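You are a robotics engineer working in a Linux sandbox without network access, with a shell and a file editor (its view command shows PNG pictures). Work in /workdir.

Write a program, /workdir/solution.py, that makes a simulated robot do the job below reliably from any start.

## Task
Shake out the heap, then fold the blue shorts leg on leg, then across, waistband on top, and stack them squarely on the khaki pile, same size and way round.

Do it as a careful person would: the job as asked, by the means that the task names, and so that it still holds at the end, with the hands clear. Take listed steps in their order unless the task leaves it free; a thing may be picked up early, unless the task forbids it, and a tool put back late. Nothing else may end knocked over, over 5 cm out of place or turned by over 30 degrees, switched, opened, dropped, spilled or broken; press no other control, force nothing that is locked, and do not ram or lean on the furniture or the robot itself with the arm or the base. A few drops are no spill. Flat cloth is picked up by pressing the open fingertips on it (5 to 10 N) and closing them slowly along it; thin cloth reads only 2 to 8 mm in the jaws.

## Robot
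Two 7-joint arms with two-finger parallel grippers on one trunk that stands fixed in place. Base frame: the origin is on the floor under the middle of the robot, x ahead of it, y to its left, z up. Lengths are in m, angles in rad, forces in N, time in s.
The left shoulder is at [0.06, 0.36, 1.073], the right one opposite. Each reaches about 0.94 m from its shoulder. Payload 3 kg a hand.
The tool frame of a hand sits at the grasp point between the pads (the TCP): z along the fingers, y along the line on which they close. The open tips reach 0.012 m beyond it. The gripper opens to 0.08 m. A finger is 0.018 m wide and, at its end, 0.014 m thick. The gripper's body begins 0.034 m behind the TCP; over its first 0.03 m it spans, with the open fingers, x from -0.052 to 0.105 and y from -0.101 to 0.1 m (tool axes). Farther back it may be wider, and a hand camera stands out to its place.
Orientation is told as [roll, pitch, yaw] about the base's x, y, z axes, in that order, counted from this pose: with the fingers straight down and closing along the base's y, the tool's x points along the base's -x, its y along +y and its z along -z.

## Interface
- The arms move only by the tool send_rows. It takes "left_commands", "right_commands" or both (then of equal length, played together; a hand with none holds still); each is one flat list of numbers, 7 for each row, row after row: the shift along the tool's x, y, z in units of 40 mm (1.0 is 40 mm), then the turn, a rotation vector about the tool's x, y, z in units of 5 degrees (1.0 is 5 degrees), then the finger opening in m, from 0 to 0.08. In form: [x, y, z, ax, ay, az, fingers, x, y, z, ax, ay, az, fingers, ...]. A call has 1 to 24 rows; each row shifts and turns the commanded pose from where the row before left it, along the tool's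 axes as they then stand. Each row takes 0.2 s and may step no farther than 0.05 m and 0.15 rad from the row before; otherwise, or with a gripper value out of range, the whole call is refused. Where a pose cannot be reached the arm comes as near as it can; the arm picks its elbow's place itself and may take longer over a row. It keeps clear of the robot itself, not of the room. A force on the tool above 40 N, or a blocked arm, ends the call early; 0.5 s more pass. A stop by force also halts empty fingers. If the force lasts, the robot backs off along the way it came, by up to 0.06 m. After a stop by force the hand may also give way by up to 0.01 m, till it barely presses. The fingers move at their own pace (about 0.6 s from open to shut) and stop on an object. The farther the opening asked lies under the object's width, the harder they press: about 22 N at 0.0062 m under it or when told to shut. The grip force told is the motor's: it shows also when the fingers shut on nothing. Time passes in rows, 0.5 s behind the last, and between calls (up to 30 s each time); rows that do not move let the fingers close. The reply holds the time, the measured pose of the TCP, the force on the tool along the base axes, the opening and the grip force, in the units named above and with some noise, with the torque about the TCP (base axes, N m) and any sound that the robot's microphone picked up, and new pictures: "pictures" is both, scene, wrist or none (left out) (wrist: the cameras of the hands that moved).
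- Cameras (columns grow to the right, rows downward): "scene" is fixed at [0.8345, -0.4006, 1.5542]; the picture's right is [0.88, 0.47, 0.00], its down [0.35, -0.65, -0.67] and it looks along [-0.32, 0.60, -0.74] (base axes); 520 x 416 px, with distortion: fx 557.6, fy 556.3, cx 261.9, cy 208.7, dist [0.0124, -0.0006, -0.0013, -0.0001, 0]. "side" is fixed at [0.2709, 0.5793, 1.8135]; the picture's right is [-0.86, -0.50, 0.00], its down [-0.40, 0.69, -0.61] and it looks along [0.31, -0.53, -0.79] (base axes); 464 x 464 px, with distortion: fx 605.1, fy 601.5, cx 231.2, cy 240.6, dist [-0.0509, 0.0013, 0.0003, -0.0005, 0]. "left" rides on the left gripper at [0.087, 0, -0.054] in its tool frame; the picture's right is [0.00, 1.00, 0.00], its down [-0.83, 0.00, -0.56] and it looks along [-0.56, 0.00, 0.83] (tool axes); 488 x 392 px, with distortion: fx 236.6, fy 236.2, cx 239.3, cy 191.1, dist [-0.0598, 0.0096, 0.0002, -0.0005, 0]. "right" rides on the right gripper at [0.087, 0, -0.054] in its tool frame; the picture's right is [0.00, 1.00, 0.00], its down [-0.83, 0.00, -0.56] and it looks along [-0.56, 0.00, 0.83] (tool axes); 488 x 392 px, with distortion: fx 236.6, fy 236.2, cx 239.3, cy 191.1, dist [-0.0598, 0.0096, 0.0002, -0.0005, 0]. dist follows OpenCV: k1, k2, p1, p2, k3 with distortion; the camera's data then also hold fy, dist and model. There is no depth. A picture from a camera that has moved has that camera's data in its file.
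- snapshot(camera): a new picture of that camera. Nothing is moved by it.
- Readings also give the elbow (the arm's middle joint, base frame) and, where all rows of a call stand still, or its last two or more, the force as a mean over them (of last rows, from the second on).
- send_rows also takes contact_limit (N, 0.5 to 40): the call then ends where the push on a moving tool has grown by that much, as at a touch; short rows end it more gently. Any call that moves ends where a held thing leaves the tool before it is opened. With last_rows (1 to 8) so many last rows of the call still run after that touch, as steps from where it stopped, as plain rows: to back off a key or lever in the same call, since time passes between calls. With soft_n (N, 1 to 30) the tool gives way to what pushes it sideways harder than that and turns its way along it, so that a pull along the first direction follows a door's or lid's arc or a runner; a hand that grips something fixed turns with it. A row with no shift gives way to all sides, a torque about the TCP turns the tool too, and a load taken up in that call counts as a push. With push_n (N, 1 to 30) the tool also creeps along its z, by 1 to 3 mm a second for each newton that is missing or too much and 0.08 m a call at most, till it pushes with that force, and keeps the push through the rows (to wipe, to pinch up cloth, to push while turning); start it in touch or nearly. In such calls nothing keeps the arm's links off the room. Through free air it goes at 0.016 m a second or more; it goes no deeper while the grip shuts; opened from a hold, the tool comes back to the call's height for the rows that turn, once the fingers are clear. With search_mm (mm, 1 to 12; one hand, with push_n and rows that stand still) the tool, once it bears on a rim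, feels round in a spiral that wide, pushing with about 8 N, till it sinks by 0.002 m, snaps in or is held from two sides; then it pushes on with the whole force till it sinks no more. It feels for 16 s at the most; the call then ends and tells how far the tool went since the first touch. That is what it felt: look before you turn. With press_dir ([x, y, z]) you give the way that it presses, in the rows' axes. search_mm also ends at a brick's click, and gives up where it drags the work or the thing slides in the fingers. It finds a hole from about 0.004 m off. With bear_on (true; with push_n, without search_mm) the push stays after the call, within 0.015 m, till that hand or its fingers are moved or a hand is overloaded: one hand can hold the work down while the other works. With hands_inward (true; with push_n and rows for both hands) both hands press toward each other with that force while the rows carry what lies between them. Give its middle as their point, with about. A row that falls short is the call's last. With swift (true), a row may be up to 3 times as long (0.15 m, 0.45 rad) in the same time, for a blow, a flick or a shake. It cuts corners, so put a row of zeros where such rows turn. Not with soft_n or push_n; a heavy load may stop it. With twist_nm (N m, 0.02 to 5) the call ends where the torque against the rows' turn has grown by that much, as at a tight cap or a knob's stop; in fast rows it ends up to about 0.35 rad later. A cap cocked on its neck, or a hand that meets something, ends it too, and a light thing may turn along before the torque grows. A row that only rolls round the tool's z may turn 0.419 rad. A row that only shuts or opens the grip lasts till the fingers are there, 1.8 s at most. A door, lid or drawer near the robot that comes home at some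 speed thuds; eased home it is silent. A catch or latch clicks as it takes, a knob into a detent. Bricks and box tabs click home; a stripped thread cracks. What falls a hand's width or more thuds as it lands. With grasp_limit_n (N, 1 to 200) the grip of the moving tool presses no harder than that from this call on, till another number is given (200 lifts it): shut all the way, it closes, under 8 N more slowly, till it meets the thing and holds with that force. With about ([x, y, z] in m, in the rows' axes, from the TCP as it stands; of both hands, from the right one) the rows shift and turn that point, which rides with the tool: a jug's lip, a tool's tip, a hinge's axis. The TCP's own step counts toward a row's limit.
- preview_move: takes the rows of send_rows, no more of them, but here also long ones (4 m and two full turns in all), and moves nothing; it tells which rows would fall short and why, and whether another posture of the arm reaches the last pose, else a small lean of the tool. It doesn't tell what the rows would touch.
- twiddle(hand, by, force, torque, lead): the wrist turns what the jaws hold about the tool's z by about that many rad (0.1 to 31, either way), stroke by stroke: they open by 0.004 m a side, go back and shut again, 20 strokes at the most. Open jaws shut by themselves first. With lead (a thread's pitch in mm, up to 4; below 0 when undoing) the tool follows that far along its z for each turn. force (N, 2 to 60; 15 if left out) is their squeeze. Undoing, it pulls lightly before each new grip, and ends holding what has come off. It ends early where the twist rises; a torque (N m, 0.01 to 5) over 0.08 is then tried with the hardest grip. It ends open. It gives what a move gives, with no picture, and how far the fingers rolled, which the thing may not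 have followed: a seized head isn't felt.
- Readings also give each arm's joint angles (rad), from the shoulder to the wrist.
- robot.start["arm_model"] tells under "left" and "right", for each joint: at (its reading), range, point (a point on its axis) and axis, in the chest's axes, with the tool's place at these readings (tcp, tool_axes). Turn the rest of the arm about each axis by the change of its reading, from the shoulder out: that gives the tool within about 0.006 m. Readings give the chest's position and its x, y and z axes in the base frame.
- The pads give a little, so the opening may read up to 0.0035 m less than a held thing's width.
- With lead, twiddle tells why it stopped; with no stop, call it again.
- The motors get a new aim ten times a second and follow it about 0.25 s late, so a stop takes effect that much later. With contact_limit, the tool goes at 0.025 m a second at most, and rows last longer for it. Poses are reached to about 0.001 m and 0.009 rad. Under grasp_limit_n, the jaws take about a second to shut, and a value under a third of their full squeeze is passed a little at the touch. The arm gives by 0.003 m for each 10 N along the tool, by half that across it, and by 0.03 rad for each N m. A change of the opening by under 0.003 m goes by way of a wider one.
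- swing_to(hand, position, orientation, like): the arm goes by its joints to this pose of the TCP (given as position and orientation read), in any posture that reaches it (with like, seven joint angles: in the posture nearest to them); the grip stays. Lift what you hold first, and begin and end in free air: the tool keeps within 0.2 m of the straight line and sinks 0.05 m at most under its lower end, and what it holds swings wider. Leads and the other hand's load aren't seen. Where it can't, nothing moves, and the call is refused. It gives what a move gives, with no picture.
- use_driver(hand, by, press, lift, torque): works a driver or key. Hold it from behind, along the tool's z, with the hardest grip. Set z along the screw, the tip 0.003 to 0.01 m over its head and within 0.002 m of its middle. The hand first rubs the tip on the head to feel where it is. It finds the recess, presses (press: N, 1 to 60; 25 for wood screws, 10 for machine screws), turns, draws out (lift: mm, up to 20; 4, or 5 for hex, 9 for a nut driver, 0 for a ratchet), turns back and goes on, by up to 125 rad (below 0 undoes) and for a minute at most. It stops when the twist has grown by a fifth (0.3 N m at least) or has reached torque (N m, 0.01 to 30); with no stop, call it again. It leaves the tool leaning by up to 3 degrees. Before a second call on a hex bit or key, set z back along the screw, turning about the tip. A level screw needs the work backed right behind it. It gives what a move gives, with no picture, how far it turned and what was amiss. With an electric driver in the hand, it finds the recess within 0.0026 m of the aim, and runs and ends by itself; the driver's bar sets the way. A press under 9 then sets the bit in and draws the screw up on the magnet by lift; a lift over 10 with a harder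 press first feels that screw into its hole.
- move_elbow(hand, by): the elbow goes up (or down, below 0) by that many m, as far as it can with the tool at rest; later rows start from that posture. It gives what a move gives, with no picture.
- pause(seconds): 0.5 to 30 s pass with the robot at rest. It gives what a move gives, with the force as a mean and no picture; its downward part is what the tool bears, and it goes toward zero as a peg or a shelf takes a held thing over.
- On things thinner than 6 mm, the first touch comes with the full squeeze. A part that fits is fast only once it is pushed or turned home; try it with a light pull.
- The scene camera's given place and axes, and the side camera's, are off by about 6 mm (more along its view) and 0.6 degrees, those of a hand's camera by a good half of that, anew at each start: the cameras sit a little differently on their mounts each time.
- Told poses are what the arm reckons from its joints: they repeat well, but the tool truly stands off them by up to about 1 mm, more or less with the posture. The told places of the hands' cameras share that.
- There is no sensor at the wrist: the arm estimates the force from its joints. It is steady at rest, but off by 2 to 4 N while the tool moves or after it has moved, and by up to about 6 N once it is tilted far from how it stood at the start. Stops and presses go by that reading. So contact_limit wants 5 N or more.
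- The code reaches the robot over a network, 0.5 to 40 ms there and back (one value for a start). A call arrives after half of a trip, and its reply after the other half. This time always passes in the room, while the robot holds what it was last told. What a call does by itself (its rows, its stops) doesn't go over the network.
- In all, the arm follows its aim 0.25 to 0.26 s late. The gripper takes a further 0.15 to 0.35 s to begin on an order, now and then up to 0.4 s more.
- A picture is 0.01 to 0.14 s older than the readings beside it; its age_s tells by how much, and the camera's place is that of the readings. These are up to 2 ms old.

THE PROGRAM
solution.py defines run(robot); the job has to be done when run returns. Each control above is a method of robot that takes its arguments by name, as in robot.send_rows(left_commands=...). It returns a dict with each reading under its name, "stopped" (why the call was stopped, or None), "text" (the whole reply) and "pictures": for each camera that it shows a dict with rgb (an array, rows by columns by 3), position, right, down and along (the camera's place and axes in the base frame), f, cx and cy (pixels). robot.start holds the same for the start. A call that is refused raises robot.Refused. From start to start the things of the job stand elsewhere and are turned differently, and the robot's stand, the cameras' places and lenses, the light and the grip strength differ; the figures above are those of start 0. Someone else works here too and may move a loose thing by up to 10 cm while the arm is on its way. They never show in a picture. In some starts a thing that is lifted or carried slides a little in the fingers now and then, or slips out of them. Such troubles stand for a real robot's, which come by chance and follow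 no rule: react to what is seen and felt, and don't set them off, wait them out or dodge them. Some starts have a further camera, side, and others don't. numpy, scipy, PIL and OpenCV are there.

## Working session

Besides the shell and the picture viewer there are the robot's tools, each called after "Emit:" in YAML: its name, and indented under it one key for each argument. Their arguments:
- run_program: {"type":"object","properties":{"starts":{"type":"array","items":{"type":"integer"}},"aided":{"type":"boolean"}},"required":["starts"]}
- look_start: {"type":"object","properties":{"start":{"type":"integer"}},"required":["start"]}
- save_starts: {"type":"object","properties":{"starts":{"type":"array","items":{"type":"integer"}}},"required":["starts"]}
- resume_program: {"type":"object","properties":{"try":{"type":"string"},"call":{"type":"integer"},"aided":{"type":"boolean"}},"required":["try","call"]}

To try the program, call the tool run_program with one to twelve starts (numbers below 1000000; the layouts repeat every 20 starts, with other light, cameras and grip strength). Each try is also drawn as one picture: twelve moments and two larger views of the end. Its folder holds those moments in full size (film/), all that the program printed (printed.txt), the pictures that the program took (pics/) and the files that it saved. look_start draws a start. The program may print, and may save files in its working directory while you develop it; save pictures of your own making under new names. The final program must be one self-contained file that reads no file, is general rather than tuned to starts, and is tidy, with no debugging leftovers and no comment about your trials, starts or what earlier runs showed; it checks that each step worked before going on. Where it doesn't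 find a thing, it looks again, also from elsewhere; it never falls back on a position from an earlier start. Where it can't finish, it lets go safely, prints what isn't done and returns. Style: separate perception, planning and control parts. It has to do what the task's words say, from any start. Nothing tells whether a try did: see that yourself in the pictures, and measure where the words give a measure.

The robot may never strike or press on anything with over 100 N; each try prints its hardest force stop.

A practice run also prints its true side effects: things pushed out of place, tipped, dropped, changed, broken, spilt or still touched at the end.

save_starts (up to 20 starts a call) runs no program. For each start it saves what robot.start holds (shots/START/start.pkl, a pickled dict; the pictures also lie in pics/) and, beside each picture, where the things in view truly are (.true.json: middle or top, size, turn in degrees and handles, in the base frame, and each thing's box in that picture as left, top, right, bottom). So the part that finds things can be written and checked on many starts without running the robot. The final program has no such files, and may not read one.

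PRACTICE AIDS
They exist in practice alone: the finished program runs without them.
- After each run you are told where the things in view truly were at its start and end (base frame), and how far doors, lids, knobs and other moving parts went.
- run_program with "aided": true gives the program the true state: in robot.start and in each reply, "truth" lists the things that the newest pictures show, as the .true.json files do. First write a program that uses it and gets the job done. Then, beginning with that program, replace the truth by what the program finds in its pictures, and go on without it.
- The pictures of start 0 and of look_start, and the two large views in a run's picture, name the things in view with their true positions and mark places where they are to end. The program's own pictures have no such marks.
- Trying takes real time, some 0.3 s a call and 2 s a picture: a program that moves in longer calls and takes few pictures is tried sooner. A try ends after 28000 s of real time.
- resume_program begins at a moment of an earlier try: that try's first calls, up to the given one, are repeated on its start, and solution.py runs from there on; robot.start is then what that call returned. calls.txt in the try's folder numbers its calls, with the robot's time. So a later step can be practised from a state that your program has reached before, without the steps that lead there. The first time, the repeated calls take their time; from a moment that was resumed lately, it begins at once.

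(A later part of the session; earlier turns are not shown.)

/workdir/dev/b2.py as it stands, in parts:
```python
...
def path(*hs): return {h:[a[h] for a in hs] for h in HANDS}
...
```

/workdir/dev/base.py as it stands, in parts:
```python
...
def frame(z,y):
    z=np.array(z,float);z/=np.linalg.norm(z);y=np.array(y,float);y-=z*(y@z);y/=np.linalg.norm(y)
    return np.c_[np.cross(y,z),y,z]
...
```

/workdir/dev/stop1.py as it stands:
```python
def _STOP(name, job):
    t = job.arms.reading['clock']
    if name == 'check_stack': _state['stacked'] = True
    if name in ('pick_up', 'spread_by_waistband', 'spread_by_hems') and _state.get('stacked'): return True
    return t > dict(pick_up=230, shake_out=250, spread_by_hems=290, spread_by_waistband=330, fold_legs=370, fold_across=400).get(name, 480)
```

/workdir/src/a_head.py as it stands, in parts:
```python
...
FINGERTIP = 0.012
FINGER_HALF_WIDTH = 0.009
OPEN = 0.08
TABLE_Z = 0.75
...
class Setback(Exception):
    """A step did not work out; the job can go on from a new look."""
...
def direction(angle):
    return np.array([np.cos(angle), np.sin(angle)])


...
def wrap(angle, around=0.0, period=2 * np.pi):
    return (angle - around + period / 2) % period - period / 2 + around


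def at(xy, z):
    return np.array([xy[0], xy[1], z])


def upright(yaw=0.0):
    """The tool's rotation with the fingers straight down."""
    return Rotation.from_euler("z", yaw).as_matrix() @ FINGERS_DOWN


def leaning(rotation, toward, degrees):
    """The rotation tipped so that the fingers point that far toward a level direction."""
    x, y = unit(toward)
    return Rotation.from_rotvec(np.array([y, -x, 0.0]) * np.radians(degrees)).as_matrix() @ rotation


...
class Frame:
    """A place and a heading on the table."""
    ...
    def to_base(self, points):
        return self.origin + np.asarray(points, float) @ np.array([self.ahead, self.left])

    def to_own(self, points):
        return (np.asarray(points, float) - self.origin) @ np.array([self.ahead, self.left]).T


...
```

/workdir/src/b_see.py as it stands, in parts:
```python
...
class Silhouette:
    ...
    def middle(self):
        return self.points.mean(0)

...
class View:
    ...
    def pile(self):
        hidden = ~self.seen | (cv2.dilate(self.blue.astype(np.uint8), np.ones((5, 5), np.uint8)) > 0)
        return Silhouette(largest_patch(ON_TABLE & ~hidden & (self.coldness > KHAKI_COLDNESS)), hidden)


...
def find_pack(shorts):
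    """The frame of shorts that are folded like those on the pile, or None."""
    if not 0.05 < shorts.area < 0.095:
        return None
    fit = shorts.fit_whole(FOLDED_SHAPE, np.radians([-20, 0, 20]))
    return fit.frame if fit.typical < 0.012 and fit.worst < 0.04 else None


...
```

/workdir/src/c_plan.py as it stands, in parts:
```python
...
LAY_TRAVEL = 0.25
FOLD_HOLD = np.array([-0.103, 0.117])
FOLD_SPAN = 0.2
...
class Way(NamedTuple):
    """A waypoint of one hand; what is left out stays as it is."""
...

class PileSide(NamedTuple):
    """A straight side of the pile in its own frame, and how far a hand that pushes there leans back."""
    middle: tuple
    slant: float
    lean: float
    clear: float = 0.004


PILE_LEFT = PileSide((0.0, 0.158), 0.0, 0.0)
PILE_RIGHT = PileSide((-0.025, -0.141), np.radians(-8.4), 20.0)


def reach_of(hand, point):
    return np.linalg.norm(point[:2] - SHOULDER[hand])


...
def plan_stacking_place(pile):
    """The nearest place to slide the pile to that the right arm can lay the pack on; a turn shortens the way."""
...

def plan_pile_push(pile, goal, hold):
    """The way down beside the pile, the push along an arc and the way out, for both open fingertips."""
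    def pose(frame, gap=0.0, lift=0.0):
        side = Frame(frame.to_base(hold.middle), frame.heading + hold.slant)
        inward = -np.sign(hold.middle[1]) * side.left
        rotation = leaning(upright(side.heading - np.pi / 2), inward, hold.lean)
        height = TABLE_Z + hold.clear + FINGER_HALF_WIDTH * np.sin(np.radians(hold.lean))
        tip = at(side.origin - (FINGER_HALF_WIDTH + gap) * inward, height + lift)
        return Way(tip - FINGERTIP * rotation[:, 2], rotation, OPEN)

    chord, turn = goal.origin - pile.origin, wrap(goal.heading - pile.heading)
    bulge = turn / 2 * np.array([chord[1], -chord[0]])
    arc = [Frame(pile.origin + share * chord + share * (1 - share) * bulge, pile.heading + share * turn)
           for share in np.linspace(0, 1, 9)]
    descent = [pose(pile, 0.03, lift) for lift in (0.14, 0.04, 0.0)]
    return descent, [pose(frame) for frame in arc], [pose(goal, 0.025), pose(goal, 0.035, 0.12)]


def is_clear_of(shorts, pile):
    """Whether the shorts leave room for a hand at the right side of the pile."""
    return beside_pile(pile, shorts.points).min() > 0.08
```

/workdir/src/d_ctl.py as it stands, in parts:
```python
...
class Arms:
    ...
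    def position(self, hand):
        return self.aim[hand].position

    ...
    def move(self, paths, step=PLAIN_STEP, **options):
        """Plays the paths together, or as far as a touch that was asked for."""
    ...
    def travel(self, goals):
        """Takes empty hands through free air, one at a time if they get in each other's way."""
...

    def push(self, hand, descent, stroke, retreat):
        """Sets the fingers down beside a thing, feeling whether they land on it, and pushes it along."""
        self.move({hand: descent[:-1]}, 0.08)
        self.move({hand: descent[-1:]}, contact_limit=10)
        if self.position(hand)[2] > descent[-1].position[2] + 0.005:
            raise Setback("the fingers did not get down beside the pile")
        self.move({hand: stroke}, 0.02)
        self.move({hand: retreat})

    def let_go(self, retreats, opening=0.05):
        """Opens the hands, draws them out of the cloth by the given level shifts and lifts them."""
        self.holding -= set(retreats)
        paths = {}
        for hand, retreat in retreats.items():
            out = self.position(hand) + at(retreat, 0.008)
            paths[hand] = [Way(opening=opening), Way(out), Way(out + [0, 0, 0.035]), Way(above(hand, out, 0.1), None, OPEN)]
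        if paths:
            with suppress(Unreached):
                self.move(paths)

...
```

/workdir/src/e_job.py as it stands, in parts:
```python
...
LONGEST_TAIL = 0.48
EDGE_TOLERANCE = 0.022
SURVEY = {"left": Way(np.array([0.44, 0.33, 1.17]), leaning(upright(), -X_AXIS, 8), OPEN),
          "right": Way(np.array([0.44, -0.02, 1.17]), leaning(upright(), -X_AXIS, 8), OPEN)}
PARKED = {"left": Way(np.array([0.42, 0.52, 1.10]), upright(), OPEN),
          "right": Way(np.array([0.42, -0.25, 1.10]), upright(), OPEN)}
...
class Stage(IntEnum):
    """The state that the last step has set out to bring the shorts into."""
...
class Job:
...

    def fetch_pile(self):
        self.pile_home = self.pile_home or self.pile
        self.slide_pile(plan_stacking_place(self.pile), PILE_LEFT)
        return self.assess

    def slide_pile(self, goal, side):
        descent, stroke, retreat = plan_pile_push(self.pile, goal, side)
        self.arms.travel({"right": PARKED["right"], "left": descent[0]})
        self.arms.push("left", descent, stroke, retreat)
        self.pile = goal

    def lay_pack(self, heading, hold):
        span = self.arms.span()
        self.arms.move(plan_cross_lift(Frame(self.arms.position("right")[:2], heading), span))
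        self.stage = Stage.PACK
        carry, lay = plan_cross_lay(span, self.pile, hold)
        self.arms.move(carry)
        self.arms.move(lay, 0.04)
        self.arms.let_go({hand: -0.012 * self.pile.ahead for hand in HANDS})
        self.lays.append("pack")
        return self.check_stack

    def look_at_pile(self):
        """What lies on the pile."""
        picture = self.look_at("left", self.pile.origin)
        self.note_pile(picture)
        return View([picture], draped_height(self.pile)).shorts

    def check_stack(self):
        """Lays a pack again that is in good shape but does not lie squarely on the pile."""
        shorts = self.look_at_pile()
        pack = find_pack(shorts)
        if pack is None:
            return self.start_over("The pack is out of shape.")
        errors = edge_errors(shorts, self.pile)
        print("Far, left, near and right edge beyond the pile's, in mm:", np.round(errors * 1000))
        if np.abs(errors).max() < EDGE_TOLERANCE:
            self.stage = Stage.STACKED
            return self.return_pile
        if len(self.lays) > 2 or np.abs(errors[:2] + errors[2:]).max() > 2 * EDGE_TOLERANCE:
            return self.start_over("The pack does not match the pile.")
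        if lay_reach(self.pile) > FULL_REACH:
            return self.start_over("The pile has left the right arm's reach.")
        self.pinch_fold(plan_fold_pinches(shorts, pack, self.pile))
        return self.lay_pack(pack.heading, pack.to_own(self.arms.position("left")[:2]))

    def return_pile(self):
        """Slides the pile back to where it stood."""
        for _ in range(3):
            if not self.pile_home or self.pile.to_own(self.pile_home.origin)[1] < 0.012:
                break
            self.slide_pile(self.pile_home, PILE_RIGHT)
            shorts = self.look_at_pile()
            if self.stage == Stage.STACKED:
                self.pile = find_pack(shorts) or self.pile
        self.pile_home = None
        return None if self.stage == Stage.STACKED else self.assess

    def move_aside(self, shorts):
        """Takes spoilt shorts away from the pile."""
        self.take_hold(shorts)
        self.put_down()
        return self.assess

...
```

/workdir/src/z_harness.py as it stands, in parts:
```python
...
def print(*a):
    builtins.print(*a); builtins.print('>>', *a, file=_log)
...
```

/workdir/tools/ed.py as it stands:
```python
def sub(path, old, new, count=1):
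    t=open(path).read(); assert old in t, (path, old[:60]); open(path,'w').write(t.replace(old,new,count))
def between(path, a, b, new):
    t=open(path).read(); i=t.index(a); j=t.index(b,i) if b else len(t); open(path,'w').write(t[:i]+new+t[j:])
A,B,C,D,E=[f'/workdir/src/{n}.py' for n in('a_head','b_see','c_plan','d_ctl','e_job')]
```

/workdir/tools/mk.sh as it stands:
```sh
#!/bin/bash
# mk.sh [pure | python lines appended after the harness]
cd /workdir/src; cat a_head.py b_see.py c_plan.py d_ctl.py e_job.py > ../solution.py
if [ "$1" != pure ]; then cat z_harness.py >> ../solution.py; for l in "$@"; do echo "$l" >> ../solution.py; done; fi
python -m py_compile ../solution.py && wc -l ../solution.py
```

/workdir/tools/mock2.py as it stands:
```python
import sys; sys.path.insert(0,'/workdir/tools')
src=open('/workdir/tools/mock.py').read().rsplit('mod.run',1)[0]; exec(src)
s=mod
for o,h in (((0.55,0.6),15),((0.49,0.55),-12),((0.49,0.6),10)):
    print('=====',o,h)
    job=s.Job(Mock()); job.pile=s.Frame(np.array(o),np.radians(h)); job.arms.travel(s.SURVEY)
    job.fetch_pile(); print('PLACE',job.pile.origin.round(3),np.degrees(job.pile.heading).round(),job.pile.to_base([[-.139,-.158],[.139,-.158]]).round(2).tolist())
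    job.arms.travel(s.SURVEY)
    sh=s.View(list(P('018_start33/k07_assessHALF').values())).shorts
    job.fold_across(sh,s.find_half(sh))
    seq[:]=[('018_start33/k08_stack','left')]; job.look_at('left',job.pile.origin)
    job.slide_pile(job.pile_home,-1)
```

Emit:
run_program:
  starts: [0,1,2,3,4,5,6,7]
  aided: true

```text
start 0: the program ran to its end; ended at 104 s after 70 calls; force stops 0; side effects: none; picture: runs/021_start0/film.png
truly, at the start (base frame, m): blue work shorts middle [0.557, 0.116, 0.781], its own corners (two of the hem, then the upper outer ends) [[0.603, 0.096, 0.752], [0.589, 0.225, 0.751], [0.473, 0.234, 0.755], [0.458, 0.078, 0.752]], the middle of its top edge [0.53, 0.191, 0.751], 19% lying open
truly, at the end (base frame, m): blue work shorts middle [0.557, 0.116, 0.781], its own corners (two of the hem, then the upper outer ends) [[0.603, 0.096, 0.752], [0.589, 0.225, 0.751], [0.473, 0.234, 0.755], [0.458, 0.078, 0.752]], the middle of its top edge [0.53, 0.191, 0.751], 19% lying open; folded khaki shorts middle [0.537, 0.584, 0.774], turned -91.0 degrees; folded khaki shorts middle [0.528, 0.576, 0.758], turned -92.0 degrees
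first [(0.758, [0.518, 0.592], -10.0), (0.774, [0.524, 0.584], -8.0)]
PUSH 20 0.004 ok goal [0.529 0.716] 6.7 seen [0.549 0.725] 6.0 [(0.758, [0.539, 0.72], 4.0), (0.774, [0.545, 0.722], 6.0)]
PUSH 0.0 0.004 ok goal [0.529 0.586] -7.1 seen [0.534 0.584] -4.7 [(0.758, [0.522, 0.584], -7.0), (0.774, [0.531, 0.583], -5.0)]
PUSH 20 0.007 ok goal [0.529 0.714] 9.0 seen [0.54  0.723] 6.5 [(0.758, [0.527, 0.715], 5.0), (0.774, [0.535, 0.719], 6.0)]
PUSH 0.0 0.004 ok goal [0.534 0.584] -4.7 seen [0.537 0.585] -3.1 [(0.758, [0.523, 0.579], -4.0), (0.774, [0.533, 0.582], -3.0)]
PUSH 12 0.005 ok goal [0.528 0.714] 10.7 seen [0.546 0.726] 9.4 [(0.758, [0.537, 0.722], 9.0), (0.774, [0.542, 0.722], 9.0)]
PUSH 0.0 0.004 ok goal [0.537 0.585] -3.1 seen [0.538 0.586] -1.8 [(0.758, [0.527, 0.578], -3.0), (0.774, [0.536, 0.584], -2.0)]
PUSH 28 0.004 ok goal [0.527 0.715] 12.0 seen [0.538 0.725] 8.0 [(0.758, [0.529, 0.719], 7.0), (0.774, [0.535, 0.721], 8.0)]
PUSH 0.0 0.004 ok goal [0.538 0.586] -1.8 seen [0.541 0.587] -0.9 [(0.758, [0.528, 0.576], -2.0), (0.774, [0.537, 0.584], -1.0)]

start 1: the program ran to its end; ended at 107 s after 70 calls; force stops 0; side effects: none; picture: runs/021_start1/film.png
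truly, at the start (base frame, m): blue work shorts middle [0.553, 0.125, 0.781], its own corners (two of the hem, then the upper outer ends) [[0.506, 0.145, 0.752], [0.521, 0.015, 0.751], [0.637, 0.006, 0.755], [0.652, 0.162, 0.752]], the middle of its top edge [0.58, 0.049, 0.752], 19% lying open
truly, at the end (base frame, m): blue work shorts middle [0.553, 0.125, 0.781], its own corners (two of the hem, then the upper outer ends) [[0.506, 0.145, 0.752], [0.521, 0.015, 0.751], [0.637, 0.006, 0.755], [0.652, 0.162, 0.752]], the middle of its top edge [0.58, 0.049, 0.752], 19% lying open; folded khaki shorts middle [0.536, 0.55, 0.774], turned -87.0 degrees; folded khaki shorts middle [0.527, 0.546, 0.758], turned -88.0 degrees
first [(0.758, [0.515, 0.548], -5.0), (0.774, [0.524, 0.546], -2.0)]
PUSH 12 0.005 ok goal [0.513 0.681] 11.5 seen [0.535 0.695] 10.1 [(0.758, [0.53, 0.689], 8.0), (0.774, [0.536, 0.69], 10.0)]
PUSH 0.0 0.004 ok goal [0.523 0.551] -2.3 seen [0.527 0.551] -0.4 [(0.758, [0.519, 0.541], -2.0), (0.774, [0.529, 0.548], -1.0)]
PUSH 28 0.004 ok goal [0.512 0.68 ] 13.4 seen [0.524 0.69 ] 9.2 [(0.758, [0.518, 0.683], 8.0), (0.774, [0.524, 0.685], 9.0)]
PUSH 0.0 0.004 ok goal [0.527 0.551] -0.4 seen [0.529 0.551] 0.9 [(0.758, [0.521, 0.542], 0.0), (0.774, [0.53, 0.548], 1.0)]
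PUSH 20 0.004 ok goal [0.511 0.68 ] 14.7 seen [0.52 0.69] 11.3 [(0.758, [0.515, 0.686], 10.0), (0.774, [0.521, 0.686], 11.0)]
PUSH 0.0 0.004 ok goal [0.529 0.551] 0.9 seen [0.532 0.553] 2.0 [(0.758, [0.524, 0.544], 1.0), (0.774, [0.533, 0.549], 2.0)]
PUSH 20 0.007 ok goal [0.512 0.681] 15.8 seen [0.52  0.693] 12.7 [(0.758, [0.514, 0.686], 12.0), (0.774, [0.522, 0.688], 12.0)]
PUSH 0.0 0.004 ok goal [0.532 0.553] 2.0 seen [0.535 0.554] 3.2 [(0.758, [0.527, 0.546], 2.0), (0.774, [0.536, 0.55], 3.0)]

start 2: the program ran to its end; ended at 106 s after 70 calls; force stops 0; side effects: none; picture: runs/021_start2/film.png
truly, at the start (base frame, m): blue work shorts middle [0.557, 0.116, 0.781], its own corners (two of the hem, then the upper outer ends) [[0.603, 0.096, 0.752], [0.589, 0.225, 0.751], [0.473, 0.235, 0.755], [0.457, 0.079, 0.752]], the middle of its top edge [0.53, 0.192, 0.751], 19% lying open
truly, at the end (base frame, m): blue work shorts middle [0.557, 0.116, 0.781], its own corners (two of the hem, then the upper outer ends) [[0.603, 0.096, 0.752], [0.589, 0.225, 0.751], [0.473, 0.235, 0.755], [0.457, 0.079, 0.752]], the middle of its top edge [0.53, 0.192, 0.751], 19% lying open; folded khaki shorts middle [0.531, 0.579, 0.774], turned -81.0 degrees; folded khaki shorts middle [0.524, 0.579, 0.758], turned -82.0 degrees
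first [(0.758, [0.498, 0.594], -3.0), (0.774, [0.507, 0.595], 0.0)]
PUSH 12 0.005 ok goal [0.494 0.724] 14.1 seen [0.498 0.732] 13.4 [(0.758, [0.489, 0.732], 11.0), (0.774, [0.496, 0.731], 13.0)]
PUSH 0.0 0.004 ok goal [0.511 0.595] 0.4 seen [0.518 0.59 ] 3.3 [(0.758, [0.508, 0.588], 1.0), (0.774, [0.516, 0.592], 2.0)]
PUSH 28 0.004 ok goal [0.495 0.718] 17.1 seen [0.504 0.723] 14.0 [(0.758, [0.494, 0.722], 11.0), (0.774, [0.501, 0.722], 13.0)]
PUSH 0.0 0.004 ok goal [0.518 0.59 ] 3.3 seen [0.523 0.586] 5.8 [(0.758, [0.514, 0.584], 3.0), (0.774, [0.521, 0.587], 5.0)]
PUSH 20 0.004 ok goal [0.495 0.713] 19.5 seen [0.502 0.719] 16.9 [(0.758, [0.489, 0.721], 15.0), (0.774, [0.499, 0.718], 16.0)]
PUSH 0.0 0.004 ok goal [0.523 0.586] 5.8 seen [0.529 0.582] 8.2 [(0.758, [0.52, 0.582], 6.0), (0.774, [0.527, 0.584], 7.0)]
PUSH 20 0.007 ok goal [0.495 0.708] 21.9 seen [0.502 0.715] 19.4 [(0.758, [0.486, 0.715], 18.0), (0.774, [0.499, 0.714], 19.0)]
PUSH 0.0 0.004 ok goal [0.529 0.582] 8.2 seen [0.533 0.577] 10.1 [(0.758, [0.524, 0.579], 8.0), (0.774, [0.531, 0.579], 9.0)]

start 3: the program ran to its end; ended at 108 s after 70 calls; force stops 0; side effects: none; picture: runs/021_start3/film.png
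truly, at the start (base frame, m): blue work shorts middle [0.557, 0.116, 0.781], its own corners (two of the hem, then the upper outer ends) [[0.603, 0.096, 0.752], [0.589, 0.225, 0.751], [0.473, 0.235, 0.755], [0.457, 0.079, 0.752]], the middle of its top edge [0.53, 0.192, 0.751], 19% lying open
truly, at the end (base frame, m): blue work shorts middle [0.557, 0.116, 0.781], its own corners (two of the hem, then the upper outer ends) [[0.603, 0.096, 0.752], [0.589, 0.225, 0.751], [0.473, 0.235, 0.755], [0.457, 0.079, 0.752]], the middle of its top edge [0.53, 0.192, 0.751], 19% lying open; folded khaki shorts middle [0.544, 0.595, 0.774], turned -82.0 degrees
first [(0.758, [0.518, 0.593], 0.0), (0.774, [0.525, 0.595], 2.0)]
PUSH 12 0.005 ok goal [0.508 0.726] 16.0 seen [0.526 0.74 ] 14.7 [(0.758, [0.516, 0.739], 13.0), (0.774, [0.525, 0.737], 15.0)]
PUSH 0.0 0.004 ok goal [0.528 0.597] 2.3 seen [0.533 0.597] 3.9 [(0.758, [0.524, 0.591], 3.0), (0.774, [0.531, 0.595], 4.0)]
PUSH 28 0.004 ok goal [0.508 0.724] 17.7 seen [0.518 0.734] 13.9 [(0.758, [0.508, 0.731], 13.0), (0.774, [0.516, 0.731], 14.0)]
PUSH 0.0 0.004 ok goal [0.533 0.597] 3.9 seen [0.537 0.597] 5.5 [(0.758, [0.526, 0.592], 4.0), (0.774, [0.534, 0.595], 5.0)]
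PUSH 20 0.004 ok goal [0.509 0.724] 19.3 seen [0.515 0.734] 16.3 [(0.758, [0.502, 0.733], 15.0), (0.774, [0.513, 0.73], 16.0)]
PUSH 0.0 0.004 ok goal [0.537 0.597] 5.5 seen [0.541 0.597] 7.0 [(0.758, [0.532, 0.592], 6.0), (0.774, [0.539, 0.594], 7.0)]
PUSH 20 0.007 ok goal [0.51  0.723] 20.8 seen [0.516 0.734] 17.6 [(0.758, [0.504, 0.731], 17.0), (0.774, [0.515, 0.731], 17.0)]
PUSH 0.0 0.004 ok goal [0.541 0.597] 7.0 seen [0.547 0.597] 8.4 [(0.758, [0.536, 0.593], 7.0), (0.774, [0.544, 0.595], 8.0)]

start 4: the program ran to its end; ended at 107 s after 70 calls; force stops 0; side effects: none; picture: runs/021_start4/film.png
truly, at the start (base frame, m): blue work shorts middle [0.557, 0.116, 0.781], its own corners (two of the hem, then the upper outer ends) [[0.603, 0.096, 0.752], [0.589, 0.225, 0.751], [0.473, 0.234, 0.755], [0.458, 0.078, 0.752]], the middle of its top edge [0.53, 0.191, 0.751], 19% lying open
truly, at the end (base frame, m): blue work shorts middle [0.557, 0.116, 0.781], its own corners (two of the hem, then the upper outer ends) [[0.603, 0.096, 0.752], [0.589, 0.225, 0.751], [0.473, 0.234, 0.755], [0.458, 0.078, 0.752]], the middle of its top edge [0.53, 0.191, 0.751], 19% lying open; folded khaki shorts middle [0.518, 0.555, 0.774], turned -84.0 degrees; folded khaki shorts middle [0.51, 0.552, 0.758], turned -85.0 degrees
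first [(0.758, [0.5, 0.547], 0.0), (0.774, [0.508, 0.549], 2.0)]
PUSH 28 0.004 ok goal [0.496 0.683] 15.9 seen [0.502 0.692] 13.8 [(0.758, [0.486, 0.686], 12.0), (0.774, [0.493, 0.686], 14.0)]
PUSH 0.0 0.004 ok goal [0.516 0.554] 2.2 seen [0.521 0.556] 3.8 [(0.758, [0.505, 0.547], 2.0), (0.774, [0.513, 0.55], 4.0)]
PUSH 20 0.004 ok goal [0.497 0.683] 17.6 seen [0.503 0.694] 15.5 [(0.758, [0.486, 0.691], 14.0), (0.774, [0.496, 0.688], 16.0)]
PUSH 0.0 0.004 ok goal [0.521 0.556] 3.8 seen [0.525 0.557] 4.8 [(0.758, [0.508, 0.549], 4.0), (0.774, [0.516, 0.552], 5.0)]
PUSH 20 0.007 ok goal [0.498 0.684] 18.6 seen [0.506 0.695] 15.3 [(0.758, [0.489, 0.689], 14.0), (0.774, [0.499, 0.689], 15.0)]
PUSH 0.0 0.004 ok goal [0.525 0.557] 4.8 seen [0.525 0.558] 5.1 [(0.758, [0.51, 0.551], 5.0), (0.774, [0.518, 0.554], 5.0)]
PUSH 12 0.005 ok goal [0.498 0.685] 18.9 seen [0.517 0.7  ] 16.9 [(0.758, [0.497, 0.698], 17.0), (0.774, [0.509, 0.693], 17.0)]
PUSH 0.0 0.004 ok goal [0.525 0.558] 5.1 seen [0.526 0.56 ] 5.7 [(0.758, [0.51, 0.552], 5.0), (0.774, [0.518, 0.555], 6.0)]

start 5: the program ran to its end; ended at 101 s after 70 calls; force stops 0; side effects: none; picture: runs/021_start5/film.png
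truly, at the start (base frame, m): blue work shorts middle [0.557, 0.116, 0.781], its own corners (two of the hem, then the upper outer ends) [[0.603, 0.096, 0.752], [0.589, 0.225, 0.751], [0.473, 0.235, 0.755], [0.457, 0.079, 0.752]], the middle of its top edge [0.53, 0.192, 0.751], 19% lying open
truly, at the end (base frame, m): blue work shorts middle [0.557, 0.116, 0.781], its own corners (two of the hem, then the upper outer ends) [[0.603, 0.096, 0.752], [0.589, 0.225, 0.751], [0.473, 0.235, 0.755], [0.457, 0.079, 0.752]], the middle of its top edge [0.53, 0.192, 0.751], 19% lying open; folded khaki shorts middle [0.546, 0.537, 0.774], turned -79.0 degrees; folded khaki shorts middle [0.539, 0.537, 0.758], turned -79.0 degrees
first [(0.758, [0.509, 0.54], -2.0), (0.774, [0.517, 0.543], 1.0)]
PUSH 28 0.004 ok goal [0.498 0.672] 15.2 seen [0.507 0.679] 12.3 [(0.758, [0.501, 0.676], 9.0), (0.774, [0.507, 0.677], 11.0)]
PUSH 0.0 0.004 ok goal [0.517 0.543] 1.5 seen [0.525 0.54 ] 4.4 [(0.758, [0.517, 0.537], 2.0), (0.774, [0.524, 0.54], 3.0)]
PUSH 20 0.004 ok goal [0.499 0.668] 18.1 seen [0.504 0.675] 16.2 [(0.758, [0.496, 0.676], 14.0), (0.774, [0.505, 0.673], 15.0)]
PUSH 0.0 0.004 ok goal [0.525 0.54 ] 4.4 seen [0.533 0.539] 7.4 [(0.758, [0.526, 0.536], 5.0), (0.774, [0.533, 0.538], 6.0)]
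PUSH 20 0.007 ok goal [0.501 0.665] 21.2 seen [0.506 0.674] 18.7 [(0.758, [0.495, 0.672], 16.0), (0.774, [0.506, 0.671], 18.0)]
PUSH 0.0 0.004 ok goal [0.533 0.539] 7.4 seen [0.54  0.538] 10.0 [(0.758, [0.533, 0.536], 8.0), (0.774, [0.54, 0.537], 9.0)]
PUSH 12 0.005 ok goal [0.502 0.662] 23.8 seen [0.518 0.677] 23.1 [(0.758, [0.502, 0.681], 22.0), (0.774, [0.518, 0.674], 22.0)]
PUSH 0.0 0.004 ok goal [0.54  0.538] 10.0 seen [0.546 0.537] 12.0 [(0.758, [0.539, 0.537], 11.0), (0.774, [0.546, 0.537], 11.0)]

start 6: the program ran to its end; ended at 99 s after 70 calls; force stops 0; side effects: none; picture: runs/021_start6/film.png
truly, at the start (base frame, m): blue work shorts middle [0.557, 0.116, 0.781], its own corners (two of the hem, then the upper outer ends) [[0.603, 0.096, 0.752], [0.589, 0.225, 0.751], [0.473, 0.235, 0.755], [0.457, 0.079, 0.752]], the middle of its top edge [0.53, 0.192, 0.751], 19% lying open; folded khaki shorts middle [0.545, 0.564, 0.774], turned -79.0 degrees; folded khaki shorts middle [0.539, 0.568, 0.758], turned -82.0 degrees
truly, at the end (base frame, m): blue work shorts middle [0.557, 0.116, 0.781], its own corners (two of the hem, then the upper outer ends) [[0.603, 0.096, 0.752], [0.589, 0.225, 0.751], [0.473, 0.235, 0.755], [0.457, 0.079, 0.752]], the middle of its top edge [0.53, 0.192, 0.751], 19% lying open; folded khaki shorts middle [0.566, 0.568, 0.774], turned -72.0 degrees; folded khaki shorts middle [0.554, 0.573, 0.758], turned -73.0 degrees
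first [(0.758, [0.539, 0.568], 8.0), (0.774, [0.545, 0.564], 11.0)]
PUSH 20 0.007 ok goal [0.502 0.69 ] 24.9 seen [0.508 0.698] 22.3 [(0.758, [0.498, 0.699], 20.0), (0.774, [0.511, 0.697], 22.0)]
PUSH 0.0 0.004 ok goal [0.542 0.566] 11.1 seen [0.549 0.566] 13.7 [(0.758, [0.544, 0.567], 11.0), (0.774, [0.551, 0.565], 13.0)]
PUSH 12 0.005 ok goal [0.504 0.688] 27.4 seen [0.518 0.704] 26.3 [(0.758, [0.504, 0.711], 25.0), (0.774, [0.522, 0.702], 26.0)]
PUSH 0.0 0.004 ok goal [0.549 0.566] 13.7 seen [0.555 0.568] 15.4 [(0.758, [0.548, 0.569], 14.0), (0.774, [0.557, 0.566], 15.0)]
PUSH 28 0.004 ok goal [0.506 0.688] 29.1 seen [0.514 0.699] 25.2 [(0.758, [0.501, 0.703], 24.0), (0.774, [0.517, 0.697], 25.0)]
PUSH 0.0 0.004 ok goal [0.555 0.568] 15.4 seen [0.559 0.569] 17.1 [(0.758, [0.55, 0.571], 16.0), (0.774, [0.561, 0.567], 16.0)]
PUSH 20 0.004 ok goal [0.506 0.687] 30.8 seen [0.51  0.696] 27.6 [(0.758, [0.495, 0.704], 26.0), (0.774, [0.514, 0.694], 27.0)]
PUSH 0.0 0.004 ok goal [0.559 0.569] 17.1 seen [0.563 0.57 ] 18.6 [(0.758, [0.554, 0.573], 17.0), (0.774, [0.566, 0.568], 18.0)]

start 7: the program ran to its end; ended at 107 s after 70 calls; force stops 0; side effects: none; picture: runs/021_start7/film.png
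truly, at the start (base frame, m): blue work shorts middle [0.557, 0.116, 0.781], its own corners (two of the hem, then the upper outer ends) [[0.603, 0.096, 0.752], [0.589, 0.225, 0.751], [0.473, 0.235, 0.755], [0.457, 0.079, 0.752]], the middle of its top edge [0.53, 0.192, 0.751], 19% lying open; folded khaki shorts middle [0.535, 0.549, 0.774], turned -86.0 degrees; folded khaki shorts middle [0.528, 0.549, 0.758], turned -89.0 degrees
truly, at the end (base frame, m): blue work shorts middle [0.557, 0.116, 0.781], its own corners (two of the hem, then the upper outer ends) [[0.603, 0.096, 0.752], [0.589, 0.225, 0.751], [0.473, 0.235, 0.755], [0.457, 0.079, 0.752]], the middle of its top edge [0.53, 0.192, 0.751], 19% lying open; folded khaki shorts middle [0.559, 0.549, 0.774], turned -80.0 degrees; folded khaki shorts middle [0.553, 0.548, 0.758], turned -81.0 degrees
first [(0.758, [0.528, 0.549], 1.0), (0.774, [0.535, 0.549], 4.0)]
PUSH 12 0.005 ok goal [0.516 0.68 ] 17.7 seen [0.533 0.693] 17.2 [(0.758, [0.519, 0.692], 15.0), (0.774, [0.529, 0.689], 17.0)]
PUSH 0.0 0.004 ok goal [0.54  0.553] 4.0 seen [0.547 0.553] 6.0 [(0.758, [0.535, 0.548], 4.0), (0.774, [0.542, 0.55], 5.0)]
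PUSH 28 0.004 ok goal [0.518 0.68 ] 19.7 seen [0.526 0.687] 16.9 [(0.758, [0.512, 0.684], 15.0), (0.774, [0.521, 0.683], 16.0)]
PUSH 0.0 0.004 ok goal [0.547 0.553] 6.0 seen [0.554 0.554] 7.6 [(0.758, [0.541, 0.549], 6.0), (0.774, [0.548, 0.55], 7.0)]
PUSH 20 0.004 ok goal [0.521 0.68 ] 21.4 seen [0.523 0.688] 19.9 [(0.758, [0.505, 0.689], 18.0), (0.774, [0.518, 0.683], 19.0)]
PUSH 0.0 0.004 ok goal [0.554 0.554] 7.6 seen [0.559 0.553] 9.3 [(0.758, [0.547, 0.549], 8.0), (0.774, [0.553, 0.55], 9.0)]
PUSH 20 0.007 ok goal [0.523 0.678] 23.0 seen [0.529 0.687] 20.8 [(0.758, [0.511, 0.685], 19.0), (0.774, [0.524, 0.682], 20.0)]
PUSH 0.0 0.004 ok goal [0.559 0.553] 9.3 seen [0.564 0.551] 10.7 [(0.758, [0.553, 0.548], 9.0), (0.774, [0.559, 0.549], 10.0)]
```

View /workdir/runs/020_start33/film.png

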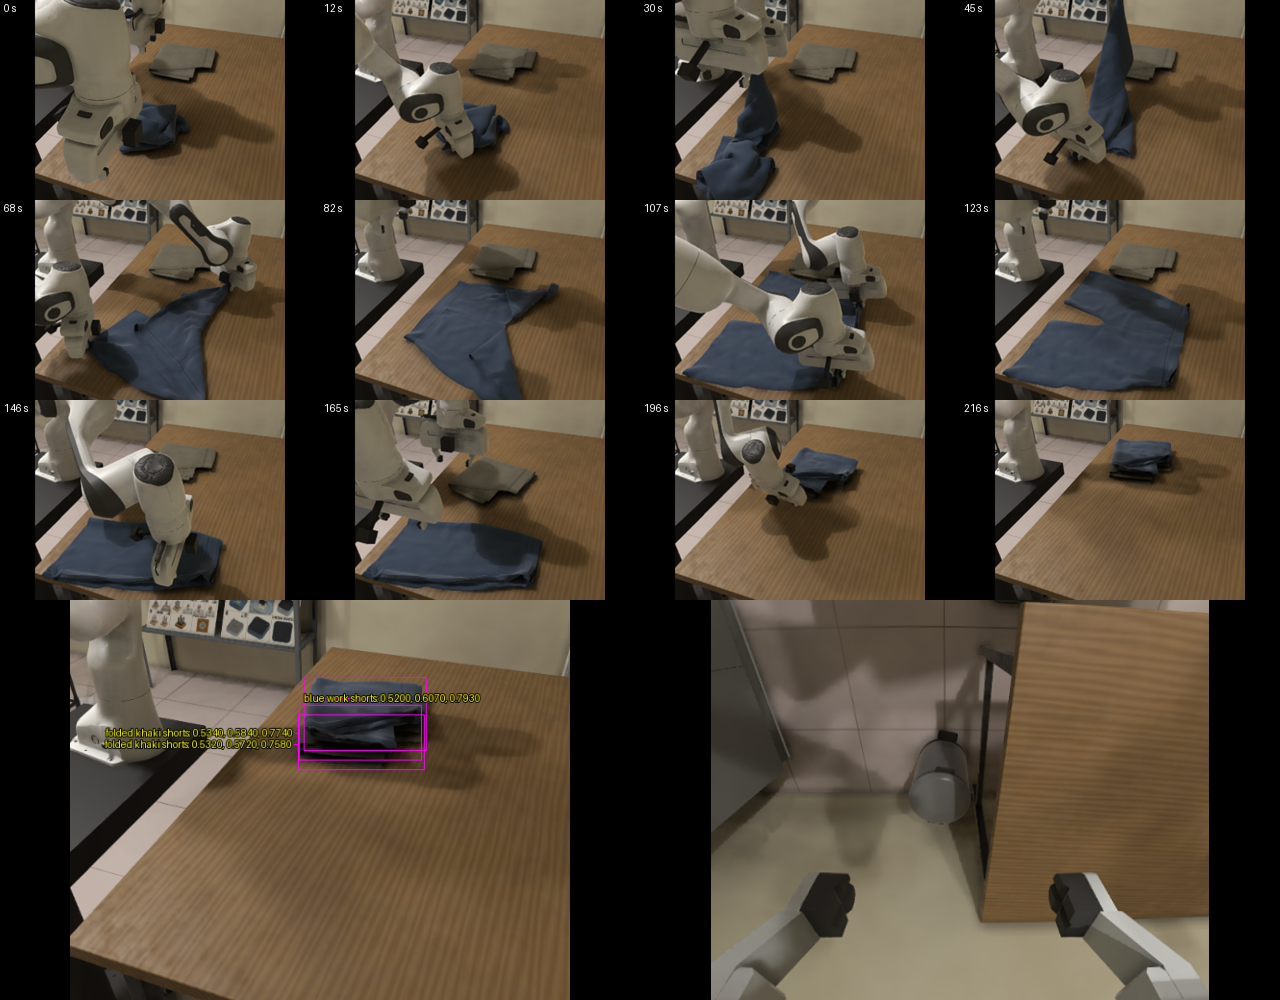

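```bash
cd /workdir; ls runs/020_start33 runs/020_start33/film runs/020_start33/pics | head -60; grep -B1 -h "STEP fold_legs" runs/018_start*/log.txt | head -30; for s in 30 31 33 34 35 37; do grep -E "^   T|STEP fold_legs" runs/018_start$s/log.txt | grep -B1 "STEP fold_legs" | head -2; done
```

```text
runs/020_start33:
calls.txt
film
film.png
k01_assessHALF.pkl
k02_assessHALF.pkl
k03_checkstack.pkl
k04_returnpile.pkl
log.txt
pics
printed.txt
solution.py

runs/020_start33/film:
00_0s.png
01_12s.png
02_30s.png
03_45s.png
04_68s.png
05_82s.png
06_107s.png
07_123s.png
08_146s.png
09_165s.png
10_196s.png
11_216s.png

runs/020_start33/pics:
080_left.json
080_left.png
081_right.json
081_right.png
089_left.json
089_left.png
090_right.json
090_right.png
102_left.json
102_left.png
119_left.json
119_left.png
KEEP 6 assessFLAT after call 49
STEP fold_legs after call 49 t 122.6
--
KEEP 8 assessFLAT after call 61
STEP fold_legs after call 61 t 140.0
--
KEEP 7 assessFLAT after call 54
STEP fold_legs after call 54 t 126.2
--
KEEP 15 assessFLAT after call 131
STEP fold_legs after call 131 t 361.9
--
KEEP 12 assessFLAT after call 99
STEP fold_legs after call 99 t 274.9
--
KEEP 10 assessFLAT after call 78
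STEP fold_legs after call 78 t 203.2
   T [[0.338, -0.16, 0.759], [0.334, 0.448, 0.755], [0.795, 0.327, 0.775], [0.796, -0.042, 0.772]] neck [0.802, 0.14, 0.761] open 0.93 top 0.775
STEP fold_legs after call 49 t 122.6
   T [[0.339, -0.162, 0.758], [0.331, 0.441, 0.759], [0.744, 0.318, 0.788], [0.75, -0.038, 0.787]] neck [0.704, 0.137, 0.757] open 0.9 top 0.79
STEP fold_legs after call 61 t 140.0
   T [[0.316, 0.433, 0.76], [0.335, -0.17, 0.76], [0.786, -0.043, 0.771], [0.767, 0.323, 0.778]] neck [0.792, 0.144, 0.757] open 0.93 top 0.782
STEP fold_legs after call 54 t 126.2
   T [[0.336, -0.149, 0.767], [0.334, 0.422, 0.766], [0.796, 0.319, 0.764], [0.802, -0.037, 0.772]] neck [0.795, 0.138, 0.756] open 0.92 top 0.782
STEP fold_legs after call 99 t 274.9
```

```bash
cd /workdir; python - <<'EOF'
from PIL import Image
a=[Image.open(f'runs/020_start33/pics/{n}_left.png').crop((90,40,400,290)).resize((775,625),Image.LANCZOS) for n in ('102','119')]
b=Image.open('runs/020_start33/film/11_216s.png'); print(b.size)
w,h=b.size
b=b.crop((int(w*.42),int(h*.14),int(w*.76),int(h*.46))).resize((775,584),Image.LANCZOS)
im=Image.new('RGB',(1550,1209)); im.paste(a[0],(0,0)); im.paste(a[1],(775,0)); im.paste(b,(0,625))
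c=Image.open('runs/020_start33/film/00_0s.png').crop((int(w*.42),int(h*.14),int(w*.76),int(h*.46))).resize((775,584),Image.LANCZOS); im.paste(c,(775,625))
im=im.point(lambda v:min(255,int(255*(v/255)**0.7))); im.save('view/a.png')
EOF
```

```text
(640, 400)
```

View /workdir/view/a.png

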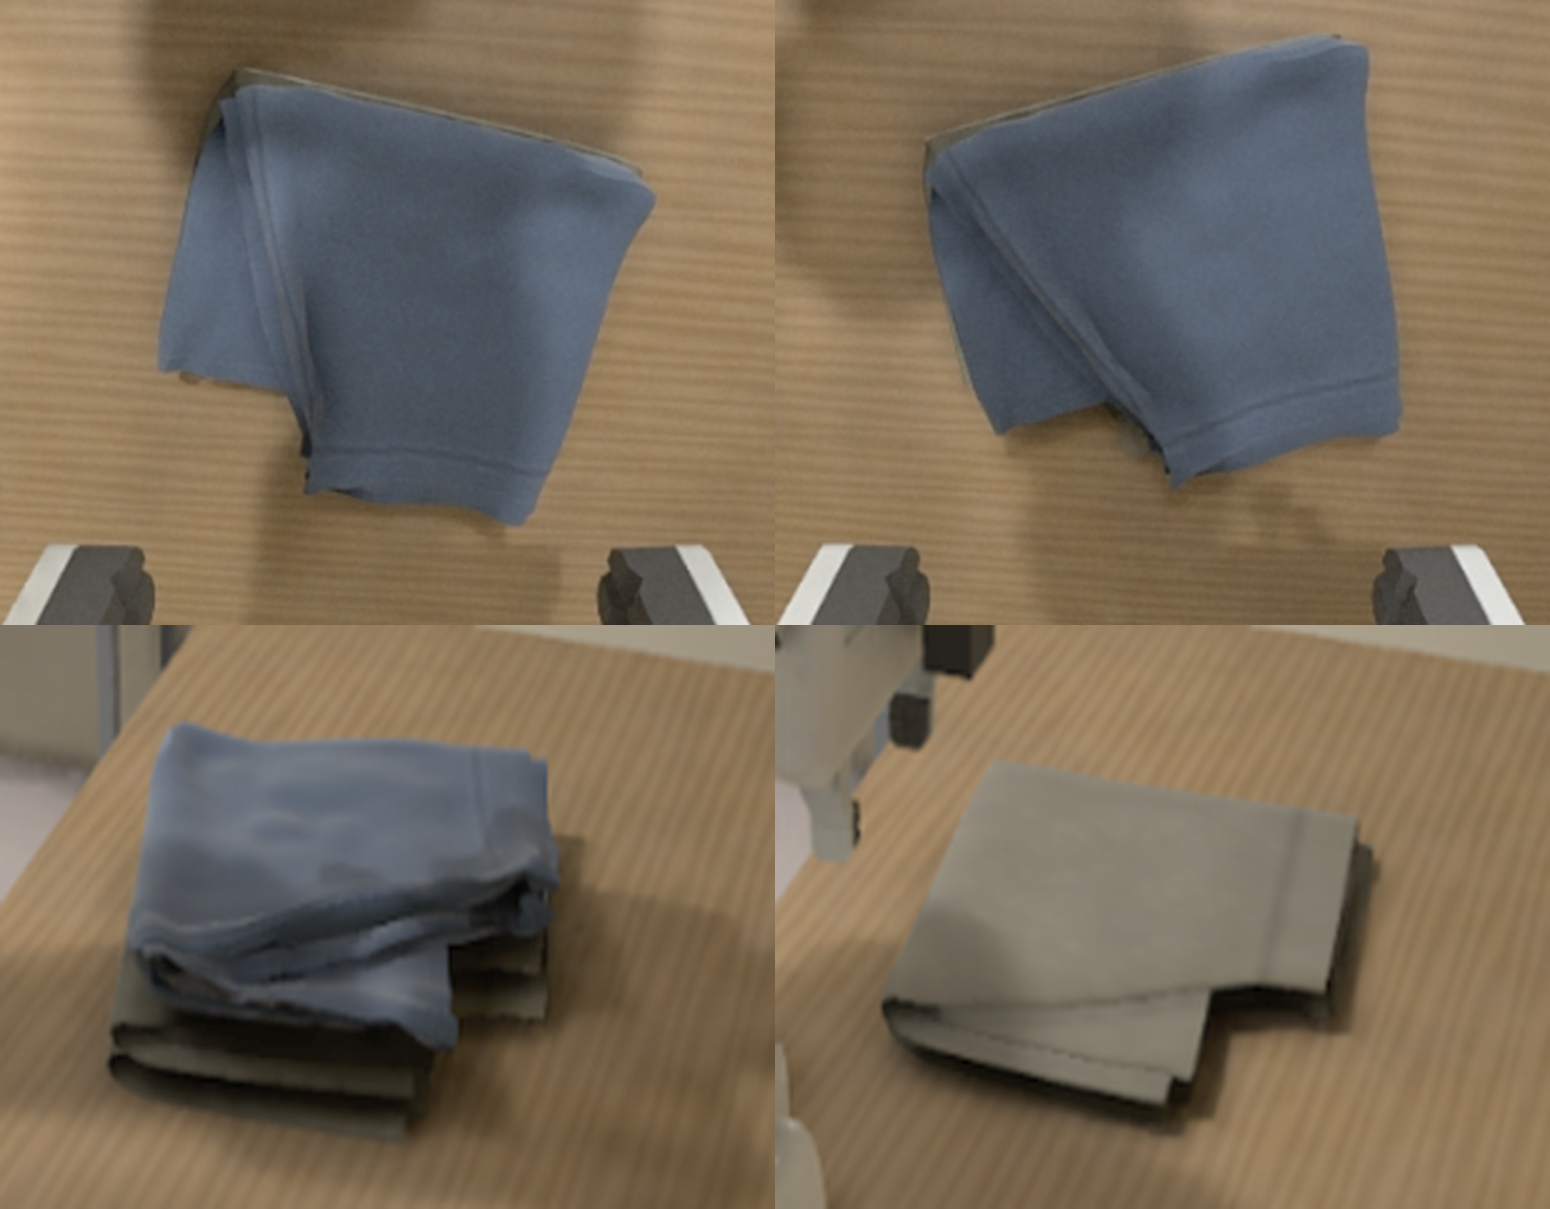

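```bash
cd /workdir; python - <<'EOF'
import sys; sys.path.insert(0,'tools')
from ed import *
between(C,'class PileSide','def reach_of(hand','''class PileSide(NamedTuple):
    """A straight side of the pile in its own frame, and how far a hand that pushes there leans back."""
    middle: tuple
    slant: float
    lean: float


LEFT_SIDE = PileSide((0.0, 0.158), np.radians(-1.5), 0.0)
RIGHT_SIDE = PileSide((-0.025, -0.147), np.radians(-6), 20.0)


''')
between(C,'def plan_pile_push','def is_clear_of','''def plan_pile_push(pile, goal, side):
    """The way down beside the pile, the push along an arc and the shift back from it, for both open fingertips.

    A hand that leans back keeps its body clear of what lies on the pile.
    """
    def inward(frame):
        return direction(frame.heading + side.slant - np.copysign(np.pi / 2, side.middle[1]))

    def pose(frame, gap=0.0, lift=0.0):
        rotation = leaning(upright(frame.heading + side.slant - np.pi / 2), inward(frame), side.lean)
        tip = at(frame.to_base(side.middle) - (FINGER_HALF_WIDTH + gap) * inward(frame),
                 TABLE_Z + 0.005 + FINGER_HALF_WIDTH * np.sin(np.radians(side.lean)) + lift)
        return Way(tip - FINGERTIP * rotation[:, 2], rotation, OPEN)

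    chord, turn = goal.origin - pile.origin, wrap(goal.heading - pile.heading)
    bulge = turn / 2 * np.array([chord[1], -chord[0]])
    arc = [Frame(pile.origin + share * chord + share * (1 - share) * bulge, pile.heading + share * turn)
           for share in np.linspace(0, 1, 9)]
    return [pose(pile, 0.03, lift) for lift in (0.14, 0.04, 0.0)], [pose(frame) for frame in arc], -0.03 * inward(goal)


''')
between(D,'    def push(self','    def let_go','''    def push(self, hand, descent, stroke, retreat):
        """Sets the fingers down beside a thing, feeling whether they land on it, and pushes it along."""
        self.move({hand: descent[:-1]}, 0.08)
        try:
            self.move({hand: descent[-1:]}, contact_limit=10)
            if self.position(hand)[2] > descent[-1].position[2] + 0.005:
                raise Setback("the fingers did not get down beside the pile")
            self.move({hand: stroke}, 0.02)
        finally:
            self.move({hand: [Way(self.position(hand) + at(retreat, lift)) for lift in (0.004, 0.12)]})

''')
between(E,'    def fetch_pile','    def lay_pack','''    def fetch_pile(self):
        self.pile_home = self.pile_home or self.pile
        self.slide_pile(plan_stacking_place(self.pile), LEFT_SIDE)
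        return self.assess

    def slide_pile(self, goal, side):
        descent, stroke, retreat = plan_pile_push(self.pile, goal, side)
        self.arms.travel({"right": PARKED["right"], "left": descent[0]})
        self.arms.push("left", descent, stroke, retreat)
        self.pile = goal

''')
between(E,'    def return_pile','    def move_aside','''    def return_pile(self):
        """Slides the pile back to where it stood; under a pack that lies squarely, its place is that of the pack."""
        for _ in range(4):
            if not self.pile_home or self.pile.to_own(self.pile_home.origin)[1] < 0.015:
                break
            try:
                self.slide_pile(self.pile_home, RIGHT_SIDE)
            except Setback as setback:
                print(f"Setback: {setback}.")
            shorts = self.look_at_pile()
            if self.stage == Stage.STACKED:
                self.pile = find_pack(shorts) or self.pile
        self.pile_home = None
        return None if self.stage == Stage.STACKED else self.assess

''')
sub(E,'EDGE_TOLERANCE = 0.022\n','EDGE_INSIDE, EDGE_OUTSIDE, SIZE_TOLERANCE = 0.023, 0.014, 0.025\n')
sub(E,'if np.abs(errors).max() < EDGE_TOLERANCE:','''size_error = np.abs(errors[:2] + errors[2:]).max()
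        if -EDGE_INSIDE < errors.min() and errors.max() < EDGE_OUTSIDE and size_error < SIZE_TOLERANCE:''')
sub(E,'np.abs(errors[:2] + errors[2:]).max() > 2 * EDGE_TOLERANCE','size_error > SIZE_TOLERANCE + 0.01')
sub(C,'FOLD_HOLD = np.array([-0.103, 0.117])','FOLD_HOLD = np.array([-0.110, 0.111])')
EOF
tools/mk.sh "$(cat dev/stop1.py)"; python tools/mock2.py 2>&1 | tail -20
```

```text
1249 ../solution.py
6  l4 [0.599 0.602 0.887] g0.080 []
PLACE [0.553 0.41 ] -13.0 [[0.38, 0.29], [0.65, 0.22]]
7  l9 [0.44 0.33 1.17] g0.080 r9 [ 0.44 -0.02  1.17] g0.080 []
8  l7 [0.506 0.141 1.   ] g0.080 r7 [ 0.51  -0.139  1.   ] g0.080 []
9  l6 [0.536 0.101 0.768] g0.076 r6 [ 0.54  -0.099  0.768] g0.076 []
10  l8 [0.539 0.101 0.768] g0.000 r8 [ 0.537 -0.099  0.768] g0.000 ['push_n']
11  l8 [0.558 0.102 1.093] g0.000 r8 [ 0.562 -0.099  1.093] g0.000 []
12  l11 [0.715 0.487 1.085] g0.000 r11 [0.67  0.291 1.085] g0.000 []
13  l13 [0.471 0.543 0.821] g0.000 r13 [0.426 0.348 0.821] g0.000 []
14  l5 [0.459 0.546 0.929] g0.080 r5 [0.414 0.35  0.929] g0.080 []
15  l9 [0.513 0.41  1.123] g0.080 r9 [ 0.42  -0.251  1.103] g0.080 []
   snap left 018_start33/k08_stack left
Traceback (most recent call last):
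  File "/workdir/tools/mock2.py", line 12, in <module>
    job.slide_pile(job.pile_home,-1)
    ~~~~~~~~~~~~~~^^^^^^^^^^^^^^^^^^
  File "sol", line 1083, in slide_pile
  File "sol", line 649, in plan_pile_push
  File "sol", line 640, in pose
AttributeError: 'int' object has no attribute 'slant'
```

```bash
cd /workdir; sed -i 's/job.pile_home,-1/job.pile_home,S["RIGHT_SIDE"] if isinstance(S,dict) else S.RIGHT_SIDE/' tools/mock2.py; cat tools/mock2.py; python tools/mock2.py 2>&1 | tail -8
```

```text
import sys; sys.path.insert(0,'/workdir/tools')
src=open('/workdir/tools/mock.py').read().rsplit('mod.run',1)[0]; exec(src)
s=mod
for o,h in (((0.55,0.6),15),((0.49,0.55),-12),((0.49,0.6),10)):
    print('=====',o,h)
    job=s.Job(Mock()); job.pile=s.Frame(np.array(o),np.radians(h)); job.arms.travel(s.SURVEY)
    job.fetch_pile(); print('PLACE',job.pile.origin.round(3),np.degrees(job.pile.heading).round(),job.pile.to_base([[-.139,-.158],[.139,-.158]]).round(2).tolist())
    job.arms.travel(s.SURVEY)
    sh=s.View(list(P('018_start33/k07_assessHALF').values())).shorts
    job.fold_across(sh,s.find_half(sh))
    seq[:]=[('018_start33/k08_stack','left')]; job.look_at('left',job.pile.origin)
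    job.slide_pile(job.pile_home,S["RIGHT_SIDE"] if isinstance(S,dict) else S.RIGHT_SIDE)
14  l5 [0.459 0.546 0.929] g0.080 r5 [0.414 0.35  0.929] g0.080 []
15  l9 [0.513 0.41  1.123] g0.080 r9 [ 0.42  -0.251  1.103] g0.080 []
   snap left 018_start33/k08_stack left
Traceback (most recent call last):
  File "/workdir/tools/mock2.py", line 12, in <module>
    job.slide_pile(job.pile_home,S["RIGHT_SIDE"] if isinstance(S,dict) else S.RIGHT_SIDE)
                                                               ^
NameError: name 'S' is not defined. Did you mean: 's'?
```

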